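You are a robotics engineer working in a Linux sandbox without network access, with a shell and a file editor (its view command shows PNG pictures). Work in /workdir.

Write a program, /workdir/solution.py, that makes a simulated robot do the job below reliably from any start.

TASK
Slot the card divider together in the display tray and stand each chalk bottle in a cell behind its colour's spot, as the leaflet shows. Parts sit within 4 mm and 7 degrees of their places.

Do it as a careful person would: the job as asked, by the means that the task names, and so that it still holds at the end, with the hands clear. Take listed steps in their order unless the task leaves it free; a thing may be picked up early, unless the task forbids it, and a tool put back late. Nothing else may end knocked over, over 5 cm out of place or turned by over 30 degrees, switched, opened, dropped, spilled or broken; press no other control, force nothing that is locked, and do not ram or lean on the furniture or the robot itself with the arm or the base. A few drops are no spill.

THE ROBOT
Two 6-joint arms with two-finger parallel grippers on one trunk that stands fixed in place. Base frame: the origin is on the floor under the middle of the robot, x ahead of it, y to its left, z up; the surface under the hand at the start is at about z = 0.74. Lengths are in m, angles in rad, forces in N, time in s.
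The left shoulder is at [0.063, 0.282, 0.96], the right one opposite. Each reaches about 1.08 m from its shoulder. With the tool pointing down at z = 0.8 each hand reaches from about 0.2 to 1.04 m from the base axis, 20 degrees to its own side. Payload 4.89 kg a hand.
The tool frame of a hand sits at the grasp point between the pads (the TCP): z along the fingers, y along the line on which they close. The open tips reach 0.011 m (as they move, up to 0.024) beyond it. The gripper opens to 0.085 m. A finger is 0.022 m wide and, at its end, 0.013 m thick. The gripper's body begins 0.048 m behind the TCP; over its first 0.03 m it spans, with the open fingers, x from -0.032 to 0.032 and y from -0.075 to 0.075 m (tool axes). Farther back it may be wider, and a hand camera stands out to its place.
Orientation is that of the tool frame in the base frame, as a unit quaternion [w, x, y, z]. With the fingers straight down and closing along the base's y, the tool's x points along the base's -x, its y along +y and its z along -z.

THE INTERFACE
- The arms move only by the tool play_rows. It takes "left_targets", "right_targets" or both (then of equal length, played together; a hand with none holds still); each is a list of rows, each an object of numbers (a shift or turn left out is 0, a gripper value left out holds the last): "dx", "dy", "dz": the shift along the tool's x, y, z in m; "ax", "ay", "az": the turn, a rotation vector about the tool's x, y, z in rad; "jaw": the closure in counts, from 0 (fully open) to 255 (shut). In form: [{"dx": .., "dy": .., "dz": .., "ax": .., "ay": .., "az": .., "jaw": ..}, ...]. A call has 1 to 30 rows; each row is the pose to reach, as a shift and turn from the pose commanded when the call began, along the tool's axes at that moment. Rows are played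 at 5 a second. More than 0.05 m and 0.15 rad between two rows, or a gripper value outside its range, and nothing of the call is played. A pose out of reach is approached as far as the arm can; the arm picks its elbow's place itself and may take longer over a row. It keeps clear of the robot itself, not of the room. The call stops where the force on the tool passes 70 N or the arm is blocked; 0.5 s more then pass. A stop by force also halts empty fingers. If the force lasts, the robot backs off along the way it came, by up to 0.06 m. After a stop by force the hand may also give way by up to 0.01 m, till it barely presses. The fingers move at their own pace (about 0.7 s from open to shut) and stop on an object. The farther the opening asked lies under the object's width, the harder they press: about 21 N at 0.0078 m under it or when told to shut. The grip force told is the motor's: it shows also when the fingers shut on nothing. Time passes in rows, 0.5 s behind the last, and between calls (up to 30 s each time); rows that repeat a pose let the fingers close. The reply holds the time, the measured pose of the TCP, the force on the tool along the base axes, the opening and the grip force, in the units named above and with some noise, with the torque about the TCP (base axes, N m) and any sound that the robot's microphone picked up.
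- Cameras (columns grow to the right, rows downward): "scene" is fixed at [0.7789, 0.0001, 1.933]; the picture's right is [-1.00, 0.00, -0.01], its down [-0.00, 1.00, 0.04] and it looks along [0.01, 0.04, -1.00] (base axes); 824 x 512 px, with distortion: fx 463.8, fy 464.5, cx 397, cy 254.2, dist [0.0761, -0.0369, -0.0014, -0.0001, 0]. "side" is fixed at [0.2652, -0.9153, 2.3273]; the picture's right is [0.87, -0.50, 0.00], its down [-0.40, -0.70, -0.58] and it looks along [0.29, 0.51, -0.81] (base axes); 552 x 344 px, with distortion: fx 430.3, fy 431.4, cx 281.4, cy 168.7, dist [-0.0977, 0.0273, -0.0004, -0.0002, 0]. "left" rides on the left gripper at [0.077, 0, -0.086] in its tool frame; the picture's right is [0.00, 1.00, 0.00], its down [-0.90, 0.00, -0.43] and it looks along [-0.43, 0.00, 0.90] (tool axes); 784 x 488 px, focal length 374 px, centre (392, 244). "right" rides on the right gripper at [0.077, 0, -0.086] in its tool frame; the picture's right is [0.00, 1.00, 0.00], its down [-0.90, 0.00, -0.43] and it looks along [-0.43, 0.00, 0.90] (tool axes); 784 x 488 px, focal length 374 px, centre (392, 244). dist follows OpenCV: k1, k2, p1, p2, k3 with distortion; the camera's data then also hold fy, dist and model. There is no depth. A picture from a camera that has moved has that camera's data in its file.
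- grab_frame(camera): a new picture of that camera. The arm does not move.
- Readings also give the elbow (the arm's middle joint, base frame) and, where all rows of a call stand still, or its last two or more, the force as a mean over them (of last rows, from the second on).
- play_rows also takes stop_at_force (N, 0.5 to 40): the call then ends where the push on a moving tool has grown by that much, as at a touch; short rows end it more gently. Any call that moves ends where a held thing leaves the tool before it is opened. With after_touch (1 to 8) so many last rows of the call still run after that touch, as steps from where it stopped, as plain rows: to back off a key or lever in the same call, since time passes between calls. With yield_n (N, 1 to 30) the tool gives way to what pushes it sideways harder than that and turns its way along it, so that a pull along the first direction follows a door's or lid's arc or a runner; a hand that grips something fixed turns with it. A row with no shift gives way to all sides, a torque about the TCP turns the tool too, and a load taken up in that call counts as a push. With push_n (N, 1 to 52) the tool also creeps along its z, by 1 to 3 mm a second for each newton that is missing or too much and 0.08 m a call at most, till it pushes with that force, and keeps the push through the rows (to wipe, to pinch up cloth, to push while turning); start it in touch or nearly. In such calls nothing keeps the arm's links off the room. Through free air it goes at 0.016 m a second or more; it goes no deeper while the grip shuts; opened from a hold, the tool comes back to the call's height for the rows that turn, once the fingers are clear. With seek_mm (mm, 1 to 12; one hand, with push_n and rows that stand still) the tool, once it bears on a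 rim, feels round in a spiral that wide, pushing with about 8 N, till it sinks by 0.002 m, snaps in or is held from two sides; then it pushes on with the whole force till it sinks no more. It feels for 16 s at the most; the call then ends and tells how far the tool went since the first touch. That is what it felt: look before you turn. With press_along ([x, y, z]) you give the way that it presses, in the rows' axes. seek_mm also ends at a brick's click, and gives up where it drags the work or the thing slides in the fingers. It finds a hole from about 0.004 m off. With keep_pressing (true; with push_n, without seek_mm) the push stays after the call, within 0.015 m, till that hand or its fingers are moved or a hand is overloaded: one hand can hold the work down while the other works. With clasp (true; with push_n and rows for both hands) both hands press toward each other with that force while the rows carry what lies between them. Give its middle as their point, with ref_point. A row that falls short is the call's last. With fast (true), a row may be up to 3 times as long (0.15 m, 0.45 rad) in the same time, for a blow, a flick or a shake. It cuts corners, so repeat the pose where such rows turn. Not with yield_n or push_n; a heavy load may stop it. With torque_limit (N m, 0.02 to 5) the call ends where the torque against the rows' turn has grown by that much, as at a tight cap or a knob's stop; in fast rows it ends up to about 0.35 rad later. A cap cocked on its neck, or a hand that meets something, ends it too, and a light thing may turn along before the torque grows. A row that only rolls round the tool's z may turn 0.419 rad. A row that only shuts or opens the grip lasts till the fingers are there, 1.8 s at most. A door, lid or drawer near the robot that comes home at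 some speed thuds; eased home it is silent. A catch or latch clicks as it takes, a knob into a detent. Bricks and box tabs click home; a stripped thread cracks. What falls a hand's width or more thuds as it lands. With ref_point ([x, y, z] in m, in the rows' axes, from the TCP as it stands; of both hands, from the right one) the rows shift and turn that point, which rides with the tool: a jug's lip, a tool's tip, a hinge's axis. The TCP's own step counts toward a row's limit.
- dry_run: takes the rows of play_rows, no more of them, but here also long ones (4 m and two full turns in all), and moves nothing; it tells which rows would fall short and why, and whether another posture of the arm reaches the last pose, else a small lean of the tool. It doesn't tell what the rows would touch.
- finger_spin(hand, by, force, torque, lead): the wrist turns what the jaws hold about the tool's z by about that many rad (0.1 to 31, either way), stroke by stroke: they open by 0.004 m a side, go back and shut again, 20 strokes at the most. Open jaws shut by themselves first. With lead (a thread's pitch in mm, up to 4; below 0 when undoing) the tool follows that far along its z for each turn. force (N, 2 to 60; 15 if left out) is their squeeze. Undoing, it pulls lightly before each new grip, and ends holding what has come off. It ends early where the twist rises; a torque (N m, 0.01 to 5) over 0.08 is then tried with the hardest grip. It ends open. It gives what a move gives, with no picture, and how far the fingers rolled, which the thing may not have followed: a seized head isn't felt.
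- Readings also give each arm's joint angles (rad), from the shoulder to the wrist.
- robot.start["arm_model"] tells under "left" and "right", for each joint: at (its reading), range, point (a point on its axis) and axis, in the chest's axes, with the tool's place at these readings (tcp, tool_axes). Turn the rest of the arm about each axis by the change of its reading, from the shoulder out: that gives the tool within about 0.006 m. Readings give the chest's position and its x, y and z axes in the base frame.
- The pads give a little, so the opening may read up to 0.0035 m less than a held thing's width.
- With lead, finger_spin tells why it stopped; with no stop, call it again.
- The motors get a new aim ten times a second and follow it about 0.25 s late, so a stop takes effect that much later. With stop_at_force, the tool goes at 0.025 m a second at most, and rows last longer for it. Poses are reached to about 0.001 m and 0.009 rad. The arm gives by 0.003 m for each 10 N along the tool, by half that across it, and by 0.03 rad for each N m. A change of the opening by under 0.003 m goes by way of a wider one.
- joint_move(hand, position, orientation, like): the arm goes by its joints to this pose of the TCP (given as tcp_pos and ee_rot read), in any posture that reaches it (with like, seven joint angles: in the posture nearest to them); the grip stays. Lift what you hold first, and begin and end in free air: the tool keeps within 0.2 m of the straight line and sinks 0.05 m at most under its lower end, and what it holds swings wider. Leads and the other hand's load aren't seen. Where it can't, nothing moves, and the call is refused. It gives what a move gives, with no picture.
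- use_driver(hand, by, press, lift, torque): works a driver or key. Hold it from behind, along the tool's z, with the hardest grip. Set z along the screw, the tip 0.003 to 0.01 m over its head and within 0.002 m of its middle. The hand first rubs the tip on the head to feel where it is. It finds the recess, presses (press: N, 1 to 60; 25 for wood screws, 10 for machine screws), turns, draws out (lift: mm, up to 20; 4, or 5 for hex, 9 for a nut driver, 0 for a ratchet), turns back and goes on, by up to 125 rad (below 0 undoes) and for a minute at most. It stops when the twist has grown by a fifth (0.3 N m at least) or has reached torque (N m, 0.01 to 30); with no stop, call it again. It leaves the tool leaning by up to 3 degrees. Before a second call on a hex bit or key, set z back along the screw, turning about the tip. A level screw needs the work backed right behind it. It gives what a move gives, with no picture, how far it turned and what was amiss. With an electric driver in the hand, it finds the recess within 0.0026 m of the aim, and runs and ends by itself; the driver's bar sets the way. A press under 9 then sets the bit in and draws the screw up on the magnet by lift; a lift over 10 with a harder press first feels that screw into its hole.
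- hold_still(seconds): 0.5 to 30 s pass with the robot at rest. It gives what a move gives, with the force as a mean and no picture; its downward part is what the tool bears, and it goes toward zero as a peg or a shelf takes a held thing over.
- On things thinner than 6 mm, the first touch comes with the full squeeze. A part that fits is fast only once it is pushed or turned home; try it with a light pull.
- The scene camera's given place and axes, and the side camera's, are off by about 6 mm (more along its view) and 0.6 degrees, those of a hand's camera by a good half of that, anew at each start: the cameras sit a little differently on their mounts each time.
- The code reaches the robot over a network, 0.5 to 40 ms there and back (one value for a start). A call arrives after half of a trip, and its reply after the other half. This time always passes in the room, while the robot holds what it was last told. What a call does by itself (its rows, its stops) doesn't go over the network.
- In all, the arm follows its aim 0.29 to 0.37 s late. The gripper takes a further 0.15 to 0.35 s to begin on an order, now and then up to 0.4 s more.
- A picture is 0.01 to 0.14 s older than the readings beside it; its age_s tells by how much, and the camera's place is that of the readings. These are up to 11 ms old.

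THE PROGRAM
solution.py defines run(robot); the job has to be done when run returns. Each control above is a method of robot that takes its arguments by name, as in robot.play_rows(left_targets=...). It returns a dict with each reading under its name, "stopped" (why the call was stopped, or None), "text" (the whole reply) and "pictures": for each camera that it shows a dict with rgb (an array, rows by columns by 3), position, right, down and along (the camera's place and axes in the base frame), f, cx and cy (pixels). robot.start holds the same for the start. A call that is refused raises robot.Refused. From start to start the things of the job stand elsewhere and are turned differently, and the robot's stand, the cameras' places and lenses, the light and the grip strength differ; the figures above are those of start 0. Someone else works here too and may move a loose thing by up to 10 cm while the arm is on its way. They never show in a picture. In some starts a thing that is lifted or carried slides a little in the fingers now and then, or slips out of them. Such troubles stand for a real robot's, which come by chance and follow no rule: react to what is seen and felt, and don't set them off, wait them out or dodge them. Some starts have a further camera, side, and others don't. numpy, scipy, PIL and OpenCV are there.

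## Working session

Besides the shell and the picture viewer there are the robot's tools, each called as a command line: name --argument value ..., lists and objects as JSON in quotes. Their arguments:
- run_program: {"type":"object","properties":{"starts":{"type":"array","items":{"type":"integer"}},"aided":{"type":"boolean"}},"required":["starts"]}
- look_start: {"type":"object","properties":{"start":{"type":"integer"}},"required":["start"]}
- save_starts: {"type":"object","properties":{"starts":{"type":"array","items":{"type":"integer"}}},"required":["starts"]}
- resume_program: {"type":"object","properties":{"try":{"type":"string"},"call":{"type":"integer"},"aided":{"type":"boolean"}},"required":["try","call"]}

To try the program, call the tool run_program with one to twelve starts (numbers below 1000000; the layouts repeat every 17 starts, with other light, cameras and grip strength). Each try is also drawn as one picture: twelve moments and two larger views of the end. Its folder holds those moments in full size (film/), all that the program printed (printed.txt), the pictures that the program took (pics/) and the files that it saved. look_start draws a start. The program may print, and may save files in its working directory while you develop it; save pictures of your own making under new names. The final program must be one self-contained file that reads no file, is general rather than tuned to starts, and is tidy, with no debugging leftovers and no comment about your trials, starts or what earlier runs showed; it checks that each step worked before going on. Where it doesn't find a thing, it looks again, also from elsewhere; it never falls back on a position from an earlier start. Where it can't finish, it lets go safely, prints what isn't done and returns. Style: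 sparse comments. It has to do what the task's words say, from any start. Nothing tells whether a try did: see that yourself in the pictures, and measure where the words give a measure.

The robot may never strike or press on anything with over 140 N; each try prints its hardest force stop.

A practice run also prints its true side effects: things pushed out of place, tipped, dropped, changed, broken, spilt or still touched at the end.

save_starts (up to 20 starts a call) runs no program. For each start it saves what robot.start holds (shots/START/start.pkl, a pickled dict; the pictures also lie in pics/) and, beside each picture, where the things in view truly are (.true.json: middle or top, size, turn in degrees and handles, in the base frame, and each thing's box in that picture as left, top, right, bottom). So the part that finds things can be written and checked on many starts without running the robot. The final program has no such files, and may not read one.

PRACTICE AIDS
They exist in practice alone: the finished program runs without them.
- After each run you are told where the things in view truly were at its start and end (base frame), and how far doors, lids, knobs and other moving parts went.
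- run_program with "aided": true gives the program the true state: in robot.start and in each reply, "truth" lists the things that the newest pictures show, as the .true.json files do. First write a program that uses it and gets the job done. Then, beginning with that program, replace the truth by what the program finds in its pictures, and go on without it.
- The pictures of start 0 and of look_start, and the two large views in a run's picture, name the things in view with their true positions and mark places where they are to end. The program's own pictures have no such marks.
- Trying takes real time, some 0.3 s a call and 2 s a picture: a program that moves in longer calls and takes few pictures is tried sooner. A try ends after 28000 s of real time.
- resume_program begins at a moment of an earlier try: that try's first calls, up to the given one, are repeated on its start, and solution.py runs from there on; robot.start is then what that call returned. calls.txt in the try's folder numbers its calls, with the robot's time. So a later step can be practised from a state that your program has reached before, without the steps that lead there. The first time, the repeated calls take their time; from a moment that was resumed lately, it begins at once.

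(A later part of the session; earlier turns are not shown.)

```bash
cd /workdir; cat src/h_job.py
```

```text
class Job:
    def __init__(self, robot):
        readings = dict(robot.start)
        self.left, self.right = Hand(robot, "left", readings), Hand(robot, "right", readings)
        self.tray = self.spots = self.block = self.emptied = None
        self.grooves, self.strays, self.slotted, self.divider = [0, 1, 2, 3], [], [], {}
        self.steadying, self.fumbles = False, 0
        self.bottles, self.cells, self.trimmed = [], {}, set()

    def do(self):
        self.left.park()
        self.measure_tray()
        self.set_long_strip()
        for slot in (1, 0, -1):
            self.set_short_strip(slot)
        self.true_up_divider()
        self.left.park()
        for _ in range(5):
            self.fill_cells()
            if self.check_cells():
                return
        raise Trouble("not all bottles stand in the middle of their cells")

    def undone(self):
        strips = [f"{4 - len(self.slotted)} of the 4 strips"] if len(self.slotted) < 4 else []
        return strips + ([f"{8 - len(self.cells)} of the 8 bottles"] if len(self.cells) < 8 else [])

    def clear_hands(self):
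        for hand in (self.left, self.right):
            try:
                if hand.holding and np.linalg.norm(hand.aim - hand.source[0]) > 0.01:
                    hand.put_back()
                elif hand.holding or hand.aim[2] < 0.88:
                    hand.release()
                hand.park()
            except (Trouble, Lost, hand.robot.Refused):
                print(f"The {hand.side} hand could not be taken clear.")

    def strips(self):
        standing = [self.block.strip(groove) for groove in self.grooves]
        return standing + [self.seat(slot) for slot in self.slotted] + self.strays

    def things(self, but=None):
        """Points on all that is known to be on the table."""
        boxes = [skin(thing.corners()) for thing in self.strips() + [self.block]]
        bottles = [bottle.skin() for bottle in self.bottles + list(self.cells.values()) if bottle is not but]
        return np.concatenate([self.tray.skin()] + boxes + bottles)

    def feel_down(self, hand, tcp, enough, nudges, force=5):
        """Lowers the tool to tcp, and tries beside it (mm) while it meets something more than enough above."""
        for nudge in nudges:
            goal = tcp + self.tray.axes @ [*nudge, 0] / 1000
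            if np.any(nudge):
                hand.go(at_height(goal, hand.aim[2] + 0.004), step=0.003, rest=1)
            if hand.go(goal, step=0.004, touch=force) or hand.tcp[2] < tcp[2] + enough:
                return True
        return False

    # The tray

    def measure_tray(self):
        for target in ((0.8, -0.1), (0.8, 0.08), (0.8, -0.28), (0.95, -0.05), (0.65, -0.05)):
            tray = find_tray(self.right.look_at(np.array([*target, RIM]), 0.34))
            if tray:
                break
        else:
            raise Trouble("the tray was not found")
        groups = []
        for hand in (self.right, self.left):
            views = []
            for extra in (0.0, 0.04):
                poses = ((0, 12, 0.22, 0.08), (0, 12, 0.22, -0.08), (70 * hand.sign, -10, 0.26, 0),
                         (-60 * hand.sign, -10, 0.26, 0), (-115 * hand.sign, -15, 0.26, 0))
                views += [hand.look_at(tray.point(0, aside), distance + extra, yaw, lean)
                          for yaw, lean, distance, aside in poses]
                fitted = calibrate(tray, [views])
                if fitted:
                    break
            else:
                raise Trouble(f"the {hand.side} camera could not be matched to the tray")
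            tray = fitted
            groups.append(views)
            hand.park()
        self.tray = calibrate(tray, groups) or tray
        self.right.mount, self.left.mount = (views[0].mount for views in groups)
        self.spots = read_spots(self.tray, sum(groups, []))
        if not self.spots:
            self.spots = read_spots(self.tray, [self.left.look_at(self.tray.point(-0.055, 0, -0.03), 0.24, 0, 35)])
        if not self.spots:
            raise Trouble("the colour spots could not be read")

    # The divider

    def seat(self, slot):
        """The place of the short strip in a slot (1, 0, -1 from the left), or of the long strip (None)."""
        top = self.tray.point(0, (slot or 0) * PITCH, STRIP_HEIGHT - TRAY_DEPTH)
        return Strip(LONG, top, turn(self.tray.yaw - 90)) if slot is None else Strip(SHORT, top, self.tray.axes)

    def search_block(self):
        for target in ((0.82, 0.3), (0.8, 0.48), (0.9, 0.15), (0.7, 0.2), (0.97, 0.4)):
            view = self.left.look_at(np.array([*target, TABLE]), 0.42)
            self.block = find_block(view, self.grooves, self.strays, self.tray)
            if self.block:
                return
        raise Trouble("the block with the strips was not found")

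    def block_unmoved(self, view, leeway):
        before, self.block = self.block, find_block(view, self.grooves, self.strays, self.tray, self.block)
        return self.block and np.abs(self.block.corners() - before.corners()).max() < leeway

    def strip_grasp(self, point, yaws, seat, leans):
        """The tool's pose for pinching an upright strip there that also suits its seat."""
        def cost(angles):
            axes, later = tool(*angles), tool(seat.yaw, angles[1])
            tcp = tcp_for(point, axes)
            slack = min(self.left.slack(tcp, axes), self.left.slack(tcp + 0.1 * UP, axes),
                        self.left.slack(tcp_for(seat.top + 0.09 * UP, later), later))
            return angles[1] + 3 * abs(angles[2]) + 20000 * max(0.0, 0.011 - slack)

        axes = tool(*min(itertools.product(yaws, leans, (0, -3, 3, -6, 6, -9, 9)), key=cost))
        return tcp_for(point, axes), axes

    def poise(self, tcp, axes, above=0.06):
        self.left.travel(self.left.drawn_in(tcp + above * UP, axes), axes, 0.032)

    def pinch(self, strip, tcp, seat):
        """Comes down on an upright strip and grips it; gives the tool's pose that would put it in its seat."""
        hand = self.left
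        if hand.go(tcp, step=0.006, touch=5):
            yaw, lean, _ = tool_angles(hand.axes)
            offset = (strip.top - hand.tcp) @ hand.axes * [1, 0, 1]
            later = tool(seat.yaw, lean - strip.pitch * np.cos(np.radians(yaw - strip.yaw)))
            if hand.grip(*CARD_WIDTHS):
                self.fumbles = 0
                return seat.top - later @ offset, later
        hand.set_jaw(0.03)
        hand.rise(0.06)
        return None

    def choices(self, strays):
        """The grooves whose strips can be pinched beside these fallen ones, each with the depth; deepest first."""
        points = np.concatenate([np.zeros((0, 3))] + [skin(stray.corners(), 0.004) for stray in strays])
        axes = tool(self.block.yaw - 90)
        tcps = {(groove, bite): tcp_for(self.block.strip(groove).point(0, 0, -bite), axes)
                for bite in (STRIP_BITE, 0.006, 0.001, -0.003) for groove in self.grooves}
        return [choice for choice, tcp in tcps.items() if hand_room(tcp, axes, (0.032, CARD), points) > 0.001]

    def take_strip(self, seat, leans):
        """Grips the next strip in the block; a further try looks at it from elsewhere."""
        hand = self.left
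        for swing, above in ((0, 0.06), (0, 0.075), (-12, 0.09), (12, 0.06), (-12, 0.075), (12, 0.09)):
            if not self.block:
                self.search_block()
            if not self.choices(self.strays):
                break
            groove, bite = self.choices(self.strays)[0]
            face = hand.look_at(self.block.strip(groove).top, 0.15 if groove else 0.19, self.block.yaw + swing, 5)
            if not self.block_unmoved(face, 0.02):
                continue
            usual = self.block.strip(groove)
            strip = fit_strip(usual, [face], [0.006, 0.006, 0.001, 2, 1], (26, 14, 8, 4, 3))
            if not strip:
                self.block = None
                continue
            # A strip that leans in its groove is gripped over the groove, so that the fingers right it.
            aside = (strip.top - usual.top) @ usual.axes[:, 1]
            point = strip.point(0, np.clip(aside, -0.0015, 0.0015) - aside, -bite)
            tcp, axes = self.strip_grasp(point, (strip.yaw, strip.yaw + 180), seat, leans)
            self.poise(tcp, axes, above)
            edge_on = hand.look()
            if not self.block_unmoved(edge_on, 0.006):
                continue
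            strip = fit_strip(strip, [face, edge_on], [0.002, 0.002, 0.001, 1, 2], (6, 4, 3)) or strip
            pose = self.pinch(strip, tcp, seat)
            if pose:
                self.grooves.remove(groove)
                self.emptied = strip
                return pose
            if groove:
                self.grooves.sort(key=lambda other: other == groove)
        raise Trouble("no strip could be taken from the block")

    def carry_strip(self, seat, leans, lower):
        """Takes a strip to its seat and lowers it there; one that slips away or jams is sought and taken anew."""
        left, place = self.left, None
        for _ in range(14):
            if place is None and self.strays and not self.choices(self.strays):
                place = self.strays.pop().middle
            stray = place is not None and self.search_strip(seat, place)
            if stray and seat.length == SHORT and stray.within(seat):
                left.travel(seat.top + 0.1 * UP, self.steepest(seat.top, seat.yaw))
                return
            try:
                pose = self.take_stray(stray, seat, leans) if stray else self.take_strip(seat, leans)
                if pose:
                    tcp, axes = pose
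                    left.rise(0.1 if left.aim[2] < 0.9 else 0.01)
                    left.travel(tcp + self.tray.axes @ [0, 0.07, 0.1], axes, level=0.915)
                    left.go(tcp + 0.1 * UP)
                    if lower(tcp):
                        return
                    left.put_back()
                place = None if stray in self.strays else left.tcp
            except Lost as lost:
                place = lost.place
                left.rise(0.04)
                if not self.steadying:
                    self.right.park()
        raise Trouble("a strip could not be brought to its place")

    def set_long_strip(self):
        left, right, seat = self.left, self.right, self.seat(None)
        nudges = [(0, y) for y in (0, 2, -2, 4, -4, 6, -6)]
        self.carry_strip(seat, (20, 25, 30), lambda tcp: self.feel_down(left, tcp - 0.004 * UP, 0.028, nudges, 4))
        left.source = left.aim, left.aim_axes
        # It can't stand alone, so the right hand holds it until a short strip crosses it.
        axes = tool(self.tray.yaw + 90)
        tcp = tcp_for(seat.point(0.085, 0, -0.01), axes)
        right.travel(tcp + 0.07 * UP, axes, 0.022)
        if not right.go(tcp, step=0.006, touch=5):
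            raise Trouble("the long strip is not where it was set down")
        right.settle(tcp, self.tray.axes[:, 0])
        right.set_jaw(0.007)
        left.set_jaw(0.016)
        if not right.grip(*CARD_WIDTHS):
            raise Trouble("the right hand missed the long strip")
        left.rise(0.06)
        self.slotted.append(None)
        self.steadying = True

    def see_divider(self, slots, views):
        """The strips of these slots as they stand; None for one that doesn't show."""
        def clear_of_hand(points):
            return np.linalg.norm(points - self.right.tcp, axis=1) > 0.04

        spread = [0.002, 0.003, 0.002 if len(views) > 1 else 0.0005, 3, 0.5]
        for slot in slots:
            guess = self.divider.get(slot) or self.seat(slot)
            self.divider[slot] = fit_strip(guess, views, spread, (16, 8, 4, 3), clear_of_hand)
        return [self.divider[slot] for slot in slots]

    def set_short_strip(self, slot):
        left, right, seat = self.left, self.right, self.seat(slot)
        for yaw, aside in ((0, 0.03), (-25, 0.05), (20, 0.06)):
            long, = self.see_divider([None], [left.look_at(seat.point(0, aside), 0.17, yaw, 5)])
            if long:
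                break
        else:
            raise Trouble("the long strip doesn't stand in the tray")
        shift = np.clip((long.point(-slot * PITCH) - seat.top) @ self.tray.axes, -0.002, 0.002)
        seat = seat.moved(shift * [0.5, 1, 0])

        def lower(tcp):
            nudges = [(0, 0), (1.5, 0), (-1.5, 0), (0, 1.5), (0, -1.5), (3, 0), (-3, 0), (4.5, 0), (-4.5, 0)]
            if not self.feel_down(left, tcp + 0.048 * UP, 0.002, nudges):
                return False
            if self.steadying:
                right.set_jaw(0.006)
            return self.feel_down(left, at_height(left.aim, tcp[2] + 0.028), 0.003, nudges[:7], 7)

        self.carry_strip(seat, (0, 10, 15, 20, 25, 30, 35), lower)
        left.set_jaw(0.012)
        left.rise(0.03)
        if not self.press(seat.top):
            raise Trouble("a short strip would not go down in its slot")
        self.slotted.append(slot)
        if self.steadying:
            self.steadying = False
            right.set_jaw(0.018)
            right.rise(0.06)
            right.park()

    def steepest(self, point, yaw):
        """The tool's axes that lean least for working at the point."""
        options = (tool(yaw, lean) for lean in (0, 10, 20))
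        return next((axes for axes in options if self.left.slack(point + 0.07 * UP, axes) > 0.012), tool(yaw, 30))

    def press(self, point):
        """Pushes the divider down there with the shut fingertips; tells whether it is flush."""
        hand = self.left
        hand.set_jaw(0.0)
        tcp = point - tip_reach(0) * hand.aim_axes[:, 2] + 0.011 * abs(hand.aim_axes[2, 0]) * UP
        hand.go(at_height(tcp, hand.aim[2]), rest=0)
        for force in (5, 10, 18):
            hand.go(tcp - 0.006 * UP, step=0.003, touch=force)
            flush = hand.tcp[2] < tcp[2] + 0.0015
            hand.rise(0.06 if flush else 0.004)
            if flush:
                return True
        return False

    def true_up_divider(self):
        """Measures the divider; pinches a strip that stands askew into line and presses one that stands high."""
        hand, slots, middle, felt_flush = self.left, [None, 1, 0, -1], self.seat(None).top, []
        for attempt, leeway in enumerate((0.0028, 0.0028, 0.0032, 0.0036)):
            sides = (0, 5), (-60, -5), (-130, 5)
            views = [hand.look_at(middle, 0.22, yaw + 10 * attempt, lean) for yaw, lean in sides]
            self.tray = refit_tray(self.tray, views)
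            if not all(self.see_divider(slots, views)):
                continue
            faults = []
            for slot, end in itertools.product(slots, (1, -1)):
                seat, strip = self.seat(slot), self.divider[slot]
                along = end * (seat.length / 2 - 0.024)
                _, aside, up = (strip.point(along) - seat.point(along)) @ seat.axes
                high = up > 0.0025 and (slot, end) not in felt_flush
< truncated lines 309-468 >
                if pose:
                    right.release()
                    right.back_off(0.07)
                    right.park()
                    return pose
        left.park()
        right.put_back()
        raise Lost(right.tcp)

    def drag(self, point, shift, things):
        """Drags what lies at the point with the shut fingertips; tells whether there was room for that."""
        hand = self.left
        outwards = np.cross(flat(hand.bearing(point)), UP)
        for lean, spin in itertools.product((0, 15, 30), (0, 180, 90, 270)):
            axes = rot(np.radians(lean) * outwards) @ tool(heading(shift) + spin)
            tcp = point + (0.003 + 0.013 * np.sin(np.radians(lean))) * UP - tip_reach(0) * axes[:, 2]
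            path = [tcp + s * shift for s in np.linspace(0, 1, 9)]
            if all(hand.reaches(p, axes, 0.004) and hand_room(p, axes, (0.0,), things) > 0.002 for p in path):
                hand.travel(hand.drawn_in(tcp + 0.06 * UP, axes), axes, 0.0)
                if not hand.go(tcp - 0.012 * UP, step=0.003, touch=3):
                    hand.slide(shift, -4 * UP, 30)
                hand.rise(0.05)
                return True
        return False

    def drag_clear(self, stray, things):
        """Drags the strip to the open table."""
        body, options = skin(stray.corners(), 0.012), []
        solid, footprint = cKDTree(things), cKDTree(things[:, :2])
        for yaw, way in itertools.product(range(0, 360, 20), (0.05, 0.08, 0.12, 0.17)):
            shift = way * flat(yaw)
            gaps = [solid.query(body + s * shift + 0.008 * UP)[0].min() for s in np.linspace(0, 1, 9)]
            if min(gaps) > min(0.005, gaps[0] - 0.002) and self.tray.has_table_at(body + shift):
                room = np.minimum(footprint.query((body + shift)[:, :2])[0], 0.03)
                far = max(0.0, stray.middle[0] + shift[0] - 0.88)
                options.append((0.1 * way + 0.3 * far - room.min() - room.mean(), shift))
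        return any(self.drag(stray.middle, shift, things) for _, shift in sorted(options, key=first))

    def prop_up(self, strip, things):
        """Gets a strip that lies in the tray to lean on a wall with its top over the rim, in one of two steps."""
        hand, foot = self.left, strip.point(0, 0, -STRIP_HEIGHT)
        way = self.tray.axes[:, 0] * np.sign((foot - strip.top) @ self.tray.axes[:, 0])
        hinge = self.tray.point(0, 0, -TRAY_DEPTH) + TRAY_HALF[0] * way
        if (hinge - foot) @ way > 0.004:
            return self.drag(strip.middle, ((hinge - foot) @ way + 0.002) * way, things)
        axes = rot(np.radians(10) * np.cross(UP, way)) @ tool(self.tray.yaw)
        nose = tip_reach(0) * axes[:, 2] + 0.011 * unit(np.cross(np.cross(axes[:, 2], way), axes[:, 2]))
        start = hinge - (STRIP_HEIGHT + 0.005) * way - nose
        hand.travel(start - 0.07 * axes[:, 2], axes, 0.0)
        hand.go(start - 0.004 * UP, step=0.003, touch=3)
        # Pressed against the wall, the strip's free edge clings to the finger and swings up with it.
        hand.slide(0 * UP, 5 * way, 6)
        floor = hand.tcp[2]
        for angle in np.radians(range(8, 65, 8)):
            reach = (hinge - hand.tcp - nose) @ way
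            print("arc", round(np.degrees(angle)), round(reach, 4), round(hand.tcp[2] - floor, 4), hand.readings["left_force"], _truth(hand))
            if reach < 0.03:
                break
            rise = floor + STRIP_HEIGHT * np.sin(angle) - hand.tcp[2]
            hand.slide(rise * UP + max(0.0, reach - STRIP_HEIGHT * np.cos(angle)) * way, 4 * way, 4)
        hand.go(hinge - 0.016 * way + 0.042 * UP - nose, step=0.004)
        print("near", hand.readings["left_force"], _truth(hand))
        hand.go(hinge + 0.042 * UP - nose, step=0.002, touch=2)
        print("end", (hinge - hand.tcp - nose) @ way, hand.readings["left_force"], _truth(hand))
        hand.go(hand.aim - 0.025 * way, step=0.005, rest=0)
        hand.rise(0.05)
        print("off", _truth(hand))
        return True

    # The bottles

    def survey_bottles(self, wide):
        """Finds the bottles that stand or lie on the table; if wide, also farther off, in the tray or against it."""
        targets = [(0.72, -0.22), (0.72, -0.48), (0.93, -0.48), (0.93, -0.22)]
        if wide:
            targets += [(0.9, 0), (0.82, 0.17), (0.65, 0.15), (0.62, -0.08), (0.6, -0.35), (0.75, -0.68), (1.02, -0.35)]
        views = [self.right.look_at(np.array([x, y, TABLE + 0.07]), 0.38, 0, 30 * max(0.0, x - 0.72))
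                 for x, y in targets]
        placed = list(self.cells.values())
        self.bottles = find_bottles(views, placed, functools.partial(bottle_on_table, self.tray))
        if wide:
            self.bottles += find_bottles(views, placed + self.bottles, bottle_anywhere)

    def cap_grasp(self, bottle, foot):
        """The tool's axes for taking the bottle by its cap and for standing it on foot."""
        things = self.things(bottle)
        plans = [(lean, self.right.best_turn(bottle.point(CAP_BITE), lean, 0.048, things, 0.14),
                  self.right.best_turn(foot + CAP_BITE * UP, lean, 0.038, things, 0.12))
                 for lean in (0, 10, 15, 20, 25, 30, 35, 40)]
        _, taking, setting = min(plans, key=lambda plan: plan[0] + plan[1][0] + plan[2][0])
        return taking[1], setting[1]

    def take_bottle(self, bottle, foot):
        """Grips the bottle if it is still about there; gives the tool's pose that would stand it on foot."""
        hand = self.right
        for _ in range(3):
            axes, later = self.cap_grasp(bottle, foot)
            hand.travel(hand.drawn_in(tcp_for(bottle.point(CAP_BITE), axes) + 0.06 * UP, axes), axes, 0.085, 0.93)
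            if self.tray.covers(bottle.foot):
                break
            view = hand.look()
            seen = refit_bottle(bottle, [view])
            if min(seen.shares([view]), default=0) < 0.85:
                return None
            moved, bottle.foot = np.linalg.norm(seen.foot - bottle.foot), seen.foot
            if moved < 0.01:
                break
        tcp = tcp_for(bottle.point(CAP_BITE), axes)
        hand.go(tcp + 0.045 * UP, jaw=0.04 if self.tray.covers(bottle.foot) else 0.048)
        if hand.go(tcp, step=0.006, touch=4):
            offset = (bottle.foot - hand.tcp) @ hand.axes * [1, 0, 1]
            if hand.grip(0.022, 0.031):
                return foot - later @ offset, later
        hand.set_jaw(0.044)
        return None

    def cell_floor(self, row, column):
        """The middle of a cell between the walls and the strips as they stand."""
        middle = self.tray.cell(row, column)
        for slot in (None, 2 - column, 1 - column):
            if slot in self.divider:
                strip, seat = self.divider[slot], self.seat(slot)
                along, across = (middle - seat.top) @ seat.axes[:, 0], seat.axes[:, 1]
                middle = middle + 0.4 * ((strip.point(along) - seat.point(along)) @ across) * across
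        return middle

    def inspect_cell(self, cell, view):
        """Notes the bottle that stands in the cell; tells whether there is one."""
        middle = self.tray.cell(*cell)
        self.cells.pop(cell, None)
        bottle = bottle_in_cell(Bottle(self.spots[cell[1]], middle), [view])
        if bottle and np.linalg.norm(bottle.foot - middle) < 0.012:
            self.cells[cell] = bottle
        return cell in self.cells

    def filled(self, cell):
        """Whether a bottle stands in the cell's middle; less is asked once its place has been trimmed."""
        leeway = 0.0028 if cell in self.trimmed else 0.0018
        return cell in self.cells and np.linalg.norm(self.cells[cell].foot - self.tray.cell(*cell)) < leeway

    def carry_bottle(self, bottle, tcp, axes):
        """Lowers the held bottle to the tool's pose and lets go; if it won't go in, sets it back."""
        hand = self.right
        if bottle in self.bottles:
            self.bottles.remove(bottle)
            hand.rise(CARRY - hand.aim[2], 0.025)
            hand.go(hand.drawn_in(at_height(tcp, CARRY), axes), axes)
            hand.go(tcp + 0.1 * UP)
        else:
            hand.go(tcp + 0.005 * UP, axes, step=0.002)
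        nudges = [(0, 0)] + [r * flat(yaw)[:2] for r in (2.5, 5) for yaw in (0, 180, 90, 270)]
        if not self.feel_down(hand, tcp - 0.005 * UP, 0.035, nudges, 4):
            hand.put_back()
            return False
        hand.release()
        hand.rise(0.04)
        hand.go(hand.drawn_in(tcp + 0.075 * UP, axes), jaw=0.06)
        return True

    def stand_in_cell(self, bottle, cell):
        """One try at it, from the table or from elsewhere in the cell."""
        hand, foot = self.right, self.cell_floor(*cell)
        if cell in self.cells:
            self.trimmed.add(cell)
        with contextlib.suppress(Lost):
            pose = self.take_bottle(bottle, foot)
            if pose and self.carry_bottle(bottle, *pose) and self.inspect_cell(cell, hand.look()):
                return
        self.bottles = []
        self.inspect_cell(cell, hand.look_at(foot + 0.1 * UP, 0.18))

    def fill_cells(self):
        """Works on the cells till each is filled or has had its share of tries."""
        tries = dict.fromkeys(CELLS, 0)
        while todo := [cell for cell in CELLS if not self.filled(cell) and tries[cell] < 10]:
            cell, bottle = self.next_bottle(todo, tries)
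            tries[cell] += 1
            if bottle.standing:
                self.stand_in_cell(bottle, cell)
            else:
                self.right_bottle(bottle)
        if not all(map(self.filled, CELLS)):
            raise Trouble("a bottle could not be brought to its cell")

    def next_bottle(self, todo, tries):
        """The cell to work on and the bottle for it; looks about while not all bottles are accounted for."""
        def options():
            pairs = [(cell, self.cells[cell]) for cell in todo if cell in self.cells]
            return pairs or [(cell, b) for cell in todo for b in self.bottles if b.paint == self.spots[cell[1]]]

        # What blocks the tray goes first; a fallen bottle waits till there is more room around it.
        def rank(option):
            cell, bottle = option
            in_tray = self.tray.covers(bottle.point(0.055))
            return tries[cell] // 3, not in_tray, not bottle.standing, cell[0], bottle.foot[0]

        if not options():
            self.survey_bottles(wide=False)
            if len(self.bottles) + len(self.cells) < len(CELLS):
                self.survey_bottles(wide=True)
        if not options():
            self.survey_bottles(wide=True)
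        if not options():
            raise Trouble(f"no {self.spots[todo[0][1]]} bottle was found")
        return min(options(), key=rank)

    def plan_regrip(self, bottle, things):
        """At what height and lean against its axis to grip a fallen bottle, and the tool's axes; or None."""
        hand, plans = self.right, []
        heights = (BODY_BITE, CAP_BITE) if bottle.axis[2] > 0.5 else (BODY_BITE, HEEL_BITE)
        for height, lean, side, spin in itertools.product(heights, (0, 20, 35, 40, 45, 50, 70, 90, 105, 120, 135, 145),
                                                          (1, -1), range(0, 360, 10)):
            point, axes = bottle.point(height), bottle.axes @ tool(spin, side * lean)
            if axes[2, 2] < -0.5 and abs(axes[2, 1]) < 0.55 and (height == CAP_BITE or lean >= 35):
                cost = hand.strain(point, axes, opening_for(height), things, 0.1) + 25 * abs(axes[2, 1]) + lean / 3
                cost += 25 * (lean > 50) + 15 * (height == HEEL_BITE)
                cost += 40 * hand.has_missed(tcp_for(point, axes), axes)
                plans.append((cost, height, side * lean, axes))
        cost, *plan = min(plans, key=first)
        return plan if cost < 110 else None

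    def plan_setdown(self, height, lean, things):
        """The tool's pose that stands a bottle so gripped on a free place, or else lays it there."""
        if abs(lean) <= 50:
            level, room, swings = height, 0.09, range(-150, 151, 15)
        else:
            level, room, swings = BODY, 0.13, (90, 135, -135, -90) if lean > 0 else (90, 45, -45, -90)
            lean -= 90 * np.sign(lean)
        options, footprint = [], cKDTree(things[:, :2])
        for x, y in itertools.product((-0.07, 0.0, 0.07), np.arange(-0.51, -0.2, 0.07)):
            goal = at_height(self.tray.point(x, y), TABLE + level)
            strain, axes = self.right.best_turn(goal, lean, opening_for(height), things, 0.1, swings)
            crowding = max(0.0, room - footprint.query(goal[:2])[0])
            options.append((strain + 1500 * crowding + 200 * np.hypot(x, y + 0.3), goal, axes))
        _, goal, axes = min(options, key=first)
        return tcp_for(goal, axes), axes

    def right_bottle(self, bottle):
        """Stands a fallen bottle up on a free place, or first lays it there so that the arm can."""
        hand = self.right
        self.bottles.remove(bottle)
        things, self.bottles = self.things(), []
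        swings = (0, -30) if bottle.lying else (0, -70, 70)
        views = [hand.look_at(bottle.point(0.055), 0.24, hand.bearing(bottle.foot) + swing) for swing in swings]
        bottle = refit_bottle(bottle, views)
        plan = bottle.shows(views) and self.plan_regrip(bottle, things)
        if not plan:
            return
        height, lean, axes = plan
        goal, later = self.plan_setdown(height, lean, things)
        tcp, opening = tcp_for(bottle.point(height), axes), opening_for(height)
        hand.travel(hand.drawn_in(tcp + 0.08 * UP, axes), axes, opening, 0.97)
        with contextlib.suppress(Lost):
            if not hand.go(tcp, step=0.005, touch=4):
                hand.rise(0.001)
            if hand.aim[2] < tcp[2] + 0.012 and hand.grip(opening - 0.026, opening - 0.014):
                goal = goal + later @ axes.T @ (hand.aim - tcp)
                hand.travel(goal + 0.03 * UP, later, level=0.895 + max(height, CAP[1][0] - height))
                hand.go(goal - 0.012 * UP, step=0.003, touch=3)
            else:
                hand.misses.append((tcp, axes))
            hand.set_jaw(opening + 0.002)
            hand.go(hand.aim - 0.05 * hand.aim_axes[:, 2] + 0.02 * UP, step=0.015, rest=0)

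    def check_cells(self):
        for column in range(4):
            target = (self.tray.cell(0, column) + self.tray.cell(1, column)) / 2 + 0.1 * UP
            view = self.right.look_at(target, 0.17, 0, -10)
            for row in (0, 1):
                self.inspect_cell((row, column), view)
        return all(map(self.filled, CELLS))


def run(robot):
    job = Job(robot)
    try:
        job.do()
        print("The divider is built and all bottles stand in their cells.")
    except Exception as trouble:
        print(f"Not finished: {trouble}. Still to place: {' and '.join(job.undone()) or 'nothing'}.")
    job.clear_hands()
```

```bash
cd /workdir; cat src/a_base.py src/g_hand.py
```

```text
"""Builds the card divider in the display tray and fills its cells with the chalk bottles."""
import contextlib
import functools
import itertools

import cv2
import numpy as np
from scipy.ndimage import gaussian_filter1d
from scipy.spatial import cKDTree
from scipy.spatial.transform import Rotation

UP = np.array([0.0, 0.0, 1.0])
FLIP = np.diag([-1.0, 1.0, -1.0])
LENS = np.array([0.077, 0.0, -0.086])
LENS_AXES = np.array([[0.0, 1.0, 0.0], [-0.90259, 0.0, -0.4305], [-0.4305, 0.0, 0.90259]])

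TABLE = 0.74
RIM = 0.804
TRAY_DEPTH = 0.054
TRAY_HALF = np.array([0.052, 0.105])
WALL = 0.003
PITCH = 0.053
CARD = 0.003
CARD_WIDTHS = (0.0012, 0.006)
STRIP_HEIGHT = 0.07
LONG, SHORT = 0.207, 0.101
GROOVES = (0.0825, -0.0825, -0.0275, 0.0275)
GROOVE_FLOOR = 0.008
BLOCK = np.array([0.22, 0.12, 0.024])
BODY = 0.0225
# A bottle's parts, as (height, radius).
HEEL = ((0.0, 0.0215), (0.018, BODY))
LABEL = ((0.018, BODY), (0.052, BODY))
SHOULDER = ((0.052, BODY), (0.0705, BODY), (0.085, 0.012))
CAP = ((0.088, 0.0132), (0.1105, 0.0132))
CIRCLE = np.array([(np.cos(a), np.sin(a)) for a in np.linspace(0, 2 * np.pi, 24, endpoint=False)])
COLOURS = ("red", "yellow", "blue", "green")
CELLS = [(row, column) for row in range(2) for column in range(4)]

# Grasps are planned for a point on the pads, this far beyond the TCP.
PAD = 0.012
STRIP_BITE = 0.013
# Any lower, and the pads' ends catch on the cap's lower edge.
CAP_BITE = 0.103
BODY_BITE = 0.058
HEEL_BITE = 0.025
CARRY = 1.0


def rot(vector):
    return Rotation.from_rotvec(vector).as_matrix()


def rotvec(matrix):
    return Rotation.from_matrix(matrix).as_rotvec()


def unit(v):
    return v / np.maximum(np.linalg.norm(v, axis=-1, keepdims=True), 1e-12)


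def first(option):
    return option[0]


def frame(x, y):
    """Axes with the first along x and the second towards y."""
    z = unit(np.cross(x, y))
    return np.column_stack([unit(x), np.cross(z, unit(x)), z])


def wrap(degrees):
    return (degrees + 180) % 360 - 180


def flat(yaw):
    return np.array([np.cos(np.radians(yaw)), np.sin(np.radians(yaw)), 0.0])


def heading(v):
    return np.degrees(np.arctan2(v[1], v[0]))


def turn(yaw):
    return rot(UP * np.radians(yaw))


def at_height(p, z):
    return np.array([p[0], p[1], z])


def box(low, high):
    return np.array(list(itertools.product(*zip(low, high))), float)


def skin(corners, spacing=0.006):
    """Points on the faces of a box."""
    sides = corners[[4, 2, 1]] - corners[0]
    steps = [np.linspace(0, 1, 2 + int(np.linalg.norm(side) / spacing)) for side in sides]
    shares = np.stack(np.meshgrid(*steps), axis=-1).reshape(-1, 3)
    return corners[0] + shares[np.any(shares % 1 == 0, axis=1)] @ sides


def tool(yaw=0.0, lean=0.0, roll=0.0):
    """Tool axes: straight down at zero, the fingers pointing towards yaw when leaning."""
    return Rotation.from_euler("ZYX", [yaw, -lean, roll], degrees=True).as_matrix() @ FLIP


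def tool_angles(axes):
    return Rotation.from_matrix(axes @ FLIP).as_euler("ZYX", degrees=True) * [1, -1, 1]


def tcp_for(point, axes):
    return point - PAD * axes[:, 2]


def tip_reach(width):
    return np.interp(width, (0.0, 0.03, 0.045, 0.06, 0.073, 0.0856), (0.024, 0.0234, 0.0216, 0.019, 0.0153, 0.0107))


def finger_boxes(width, knuckles=True):
    """Corners of the pads and the links behind them, in the tool frame."""
    tip, y = tip_reach(width), width / 2
    parts = [box([-0.011, y, tip - 0.038], [0.011, y + 0.014, tip]),
             box([-0.014, y, tip - 0.05], [0.014, y + 0.021, tip - 0.034]),
             box([-0.02, y - 0.004, tip - 0.07], [0.02, y + 0.022, tip - 0.046]),
             box([-0.008, y, tip - 0.062], [0.008, y + 0.04, tip - 0.041])]
    parts += [box([-0.015, 0.0, -0.06], [0.015, 0.075, -0.05])] * knuckles
    return parts + [part * [1, -1, 1] for part in parts]


@functools.lru_cache(None)
def hand_boxes(*widths):
    """The fingers at these openings, the camera, the gripper's body and the wrist."""
    camera = LENS + box([-0.023, -0.023, -0.028], [0.023, 0.023, 0.002]) @ LENS_AXES
    fingers = [part for width in widths for part in finger_boxes(width, knuckles=False)]
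    return np.array(fingers + [camera, box([-0.036, -0.04, -0.15], [0.036, 0.04, -0.05]),
                               box([-0.05, -0.05, -0.3], [0.05, 0.05, -0.15])])


def hand_room(tcp, axes, widths, points):
    """The least gap, up to 0.02 m, between the hand and the points or the table."""
    parts, local = hand_boxes(*widths), (points - tcp) @ axes
    local = local[np.all(np.abs(local - [0.03, 0, -0.13]) < [0.11, 0.11, 0.18], axis=1)]
    gaps = [np.maximum(low - local, local - high).max(axis=1).min(initial=0.02)
            for low, high in zip(parts.min(axis=1), parts.max(axis=1))]
    return min(*gaps, tcp[2] + (parts @ axes[2]).min() - TABLE)




class Trouble(Exception):
    """Something that stops the job."""


class Lost(Exception):
    """The held thing has left the fingers at this place."""

    def __init__(self, place):
        super().__init__("something slipped out of the fingers")
        self.place = place


class Hand:
    """One arm. Rows count from the commanded pose, which a Kalman filter tracks as the aim."""

    SCATTER = np.diag([0.0006] * 3 + [0.0025] * 3) ** 2

    def __init__(self, robot, side, readings):
        self.robot, self.side, self.readings = robot, side, readings
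        self.sign = 1 if side == "left" else -1
        self.shoulder = np.array([0.06, 0.42 * self.sign, 0.96])
        self.mount, self.skews, self.casts = None, [], []
        self.holding, self.source, self.misses = False, None, []
        self.reset_aim()

    @property
    def tcp(self):
        return np.array(self.readings[self.side + "_tcp_pos"], float)

    @property
    def axes(self):
        return Rotation.from_quat(np.roll(self.readings[self.side + "_ee_rot"], -1)).as_matrix()

    @property
    def width(self):
        return self.readings[self.side + "_grip_width"]

    def bearing(self, p):
        """The heading of the arm's plane when its wrist is over p."""
        v = p - self.shoulder
        return heading(v) + self.sign * np.degrees(np.arcsin(min(1.0, 0.134 / np.hypot(v[0], v[1]))))

    def slack(self, tcp, axes):
        """How much farther the arm could stretch in this pose; -1 where its wrist can't turn so."""
        wrist = tcp - 0.242 * axes[:, 2]
        out = flat(self.bearing(wrist))
        link = np.cross(axes[:, 2], np.cross(UP, out))
        if np.linalg.norm(link) < 0.5 or -axes[:, 0] @ unit(link) < np.cos(np.radians(168)):
            return -1.0
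        v = wrist - 0.1 * unit(link) - self.shoulder
        return 0.816 - np.hypot(v @ out, v[2])

    def reaches(self, tcp, axes, spare):
        swing = wrap(tool_angles(axes)[0] - self.bearing(tcp))
        return axes[2, 2] < -0.3 and abs(swing) < 155 and self.slack(tcp, axes) > spare

    def has_missed(self, tcp, axes):
        return any(np.linalg.norm(tcp - p) < 0.015 and np.sum(axes * a) > 2.9 for p, a in self.misses)

    def strain(self, point, axes, width, things, lift):
        """A cost for gripping the point so: for being near the end of the reach and for crowding things."""
        tcp = tcp_for(point, axes)
        slack = min(self.slack(tcp, axes), self.slack(tcp + lift * UP, axes) + 0.005)
        return 8000 * max(0.0, 0.015 - slack) + 3000 * max(0.0, 0.008 - hand_room(tcp, axes, (width,), things))

    def best_turn(self, point, lean, width, things, lift, swings=range(-90, 91, 15)):
        """The least strain at this lean, and the tool's axes for it."""
        def option(swing):
            axes = tool(self.bearing(point) + swing, lean)
            return 0.1 * abs(swing) + self.strain(point, axes, width, things, lift), axes

        return min(map(option, swings), key=first)

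    def drawn_in(self, tcp, axes):
        for _ in range(40):
            if -1 < self.slack(tcp, axes) < 0.006:
                tcp = tcp - 0.004 * flat(self.bearing(tcp))
        return tcp

    def reset_aim(self):
        self.aim, self.aim_axes, self.doubt = self.tcp, self.axes, self.SCATTER.copy()

    def _shift_aim(self, tcp, axes):
        shift, angle = tcp - self.aim, np.linalg.norm(rotvec(axes @ self.aim_axes.T))
        carry = np.eye(6)
        carry[:3, 3:] = np.cross(np.eye(3), shift).T
        way = np.linalg.norm(shift) + 0.2 * angle
        self.doubt = carry @ self.doubt @ carry.T + np.diag([0.001 * way] * 3 + [0.002 * way] * 3) ** 2
        self.aim, self.aim_axes = tcp, axes

    def _correct_aim(self):
        gain = self.doubt @ np.linalg.inv(self.doubt + self.SCATTER)
        change = gain @ np.concatenate([self.tcp - self.aim, rotvec(self.axes @ self.aim_axes.T)])
        self.aim, self.aim_axes = self.aim + change[:3], rot(change[3:]) @ self.aim_axes
        self.doubt = self.doubt - gain @ self.doubt

    def _in_steps(self, poses):
        """The poses, with more between them where a step is too long for a row."""
        steps = [(self.aim, self.aim_axes)]
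        for tcp, axes in poses:
            start, before = steps[-1]
            spin = rotvec(axes @ before.T)
            count = 1 + int(max(np.linalg.norm(tcp - start) / 0.045, np.linalg.norm(spin) / 0.145))
            steps += [(start + s * (tcp - start), rot(s * spin) @ before) for s in np.arange(1, count + 1) / count]
        return steps[1:]

    def _play(self, poses, jaw=None, touch=None, push=None):
        """Plays up to 30 poses; tells whether they were played out without a touch."""
        rows = []
        for tcp, axes in poses:
            values = np.concatenate([(tcp - self.aim) @ self.aim_axes, rotvec(self.aim_axes.T @ axes)])
            rows.append(dict(zip(("dx", "dy", "dz", "ax", "ay", "az"), values.tolist())))
            if jaw is not None:
                rows[-1]["jaw"] = float(np.clip(255 * (1 - jaw / 0.0855), 0, 255))
        options = {"stop_at_force": touch} if touch else {}
        if push:
            options.update(push_n=float(np.linalg.norm(push)), press_along=unit(push @ self.aim_axes).tolist())
        reply = self.robot.play_rows(**{self.side + "_targets": rows}, **options)
        self.readings.update(reply)
        stopped = reply["stopped"] or ""
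        touched = "as much as was asked" in stopped
        if touched:
            way = unit(poses[-1][0] - self.aim)
            self._shift_aim(self.aim + way * ((self.tcp - self.aim) @ way), self.aim_axes)
            self.doubt[:3, :3] += np.outer(way, way) * 0.001 ** 2
        elif stopped or push or ("out of reach" in reply["text"] and np.linalg.norm(self.tcp - poses[-1][0]) > 0.003):
            self.reset_aim()
        else:
            self._shift_aim(*poses[-1])
        if self.holding and ("left the tool" in stopped or self.width < 0.001):
            self.holding = False
            raise Lost(self.tcp)
        if "left the tool" in stopped:
            return self._play(self._in_steps(poses[-1:] * 2)[:30], jaw, touch, push)
        if stopped and not touched:
            raise Trouble(f"the {self.side} arm was stopped: {stopped}")
        return not stopped

    def go(self, tcp, axes=None, jaw=None, step=0.03, rest=2, touch=None):
        """Moves along a line; with touch (N), tells whether it got there without meeting anything."""
        start, axes = self.aim, self.aim_axes if axes is None else axes
        ends = [tool_angles(self.aim_axes), tool_angles(axes)]
        for angles, p in zip(ends, (start, tcp)):
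            angles[0] = self.bearing(p) + wrap(angles[0] - self.bearing(p))
        length = max(np.linalg.norm(tcp - start) / step, np.abs(ends[1] - ends[0]).sum() / 7.5, 0.5)
        if touch is None:
            shares = np.linspace(0, 1, int(np.ceil(1.5 * length)) + 1)[1:-1]
            shares = shares ** 2 * (3 - 2 * shares)
        else:
            shares = np.linspace(0, 1, int(np.ceil(length)) + 1)[1:-1]
        poses = [(start + s * (tcp - start), tool(*(ends[0] + s * (ends[1] - ends[0])))) for s in shares]
        poses = [(self.drawn_in(*pose), pose[1]) for pose in poses] + [(tcp, axes)] * (1 + rest)
        while poses:
            poses = self._in_steps(poses)
            if not self._play(poses[:30], jaw, touch):
                return False
            poses = poses[30:]
        if rest and length > 1 and np.linalg.norm(self.readings[self.side + "_force"]) < 3:
            self._correct_aim()
        return True

    def travel(self, tcp, axes, jaw=None, level=0.92):
        """Goes up to the level, across and down."""
        if self.aim[2] < level - 0.005:
            self.go(self.drawn_in(at_height(self.aim, level), self.aim_axes), rest=0)
        if tcp[2] < level - 0.005:
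            self.go(self.drawn_in(at_height(tcp, level), axes), axes, jaw, rest=0)
        self.go(tcp, axes, jaw)

    def rise(self, by, step=0.02):
        self.go(self.drawn_in(self.aim + by * UP, self.aim_axes), step=step, rest=0)

    def back_off(self, by):
        self.go(self.aim - by * self.aim_axes[:, 2], step=0.015, rest=0)

    def slide(self, shift, push, rows):
        """Moves while it keeps up a push, which is a vector in N."""
        shares = np.linspace(-0.15, 1, rows).clip(0)
        self._play([(self.aim + s * shift, self.aim_axes) for s in shares], push=tuple(push))

    def park(self):
        self.travel(np.array([0.62, 0.45 * self.sign, 1.04]), tool(), level=0.98)

    def settle(self, tcp, direction):
        """Trims the pose along a direction; small turns find a finer step than the joints' own."""
        axes = self.aim_axes
        for tilt in (0, 1, -1, 2, -2, 0):
            miss = (tcp - self.tcp) @ direction
            if abs(miss) < 0.0004:
                break
            self.go(self.aim + 0.7 * miss * direction, rot(0.002 * tilt * direction) @ axes, rest=1)

    def set_jaw(self, width):
        self.holding = False
        self._play([(self.aim, self.aim_axes)] * 2, width)

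    def grip(self, least, most):
        """Shuts the fingers and tells whether they hold something of such a width."""
        self.set_jaw(0.0)
        self.holding, self.source = least < self.width < most, (self.aim, self.aim_axes)
        return self.holding

    def release(self):
        self.set_jaw(min(self.width + 0.011, 0.085))

    def put_back(self):
        """Sets the held thing down where it was taken, or under that place."""
        tcp, axes = self.source
        self.travel(self.drawn_in(tcp + 0.08 * UP, axes), axes, level=CARRY)
        self.go(at_height(tcp, tcp[2] - 0.01 if tcp[2] < 0.9 else TABLE), step=0.004, touch=4)
        self.release()
        self.rise(0.07)

    def look(self):
        # The camera's given axes are finer than the tool's reading, but are skewed against it.
        picture = self.robot.grab_frame(camera=self.side)["pictures"][self.side]
        axes = camera_axes(picture).T @ LENS_AXES
        self.skews.append(rotvec(self.axes @ axes.T))
        view = View(picture, self.tcp, rot(np.mean(self.skews, axis=0)) @ axes, self.width, self.mount, self.casts)
        self.casts.append(view.cast)
        return view

    def look_at(self, target, distance, yaw=0.0, lean=0.0):
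        """A view with the target clear of the fingers; the tool leans outwards where the arm is too short."""
        for extra in range(0, 49, 6):
            axes = rot(np.cross(flat(self.bearing(target)), UP) * np.radians(extra)) @ tool(yaw, lean)
            tcp = target - axes @ (LENS + distance * np.array([-0.25, 0.0, 0.968]))
            if self.slack(tcp, axes) > 0.015:
                break
        self.travel(self.drawn_in(at_height(tcp, max(tcp[2], 0.885)), axes), axes, 0.085)
        return self.look()
```

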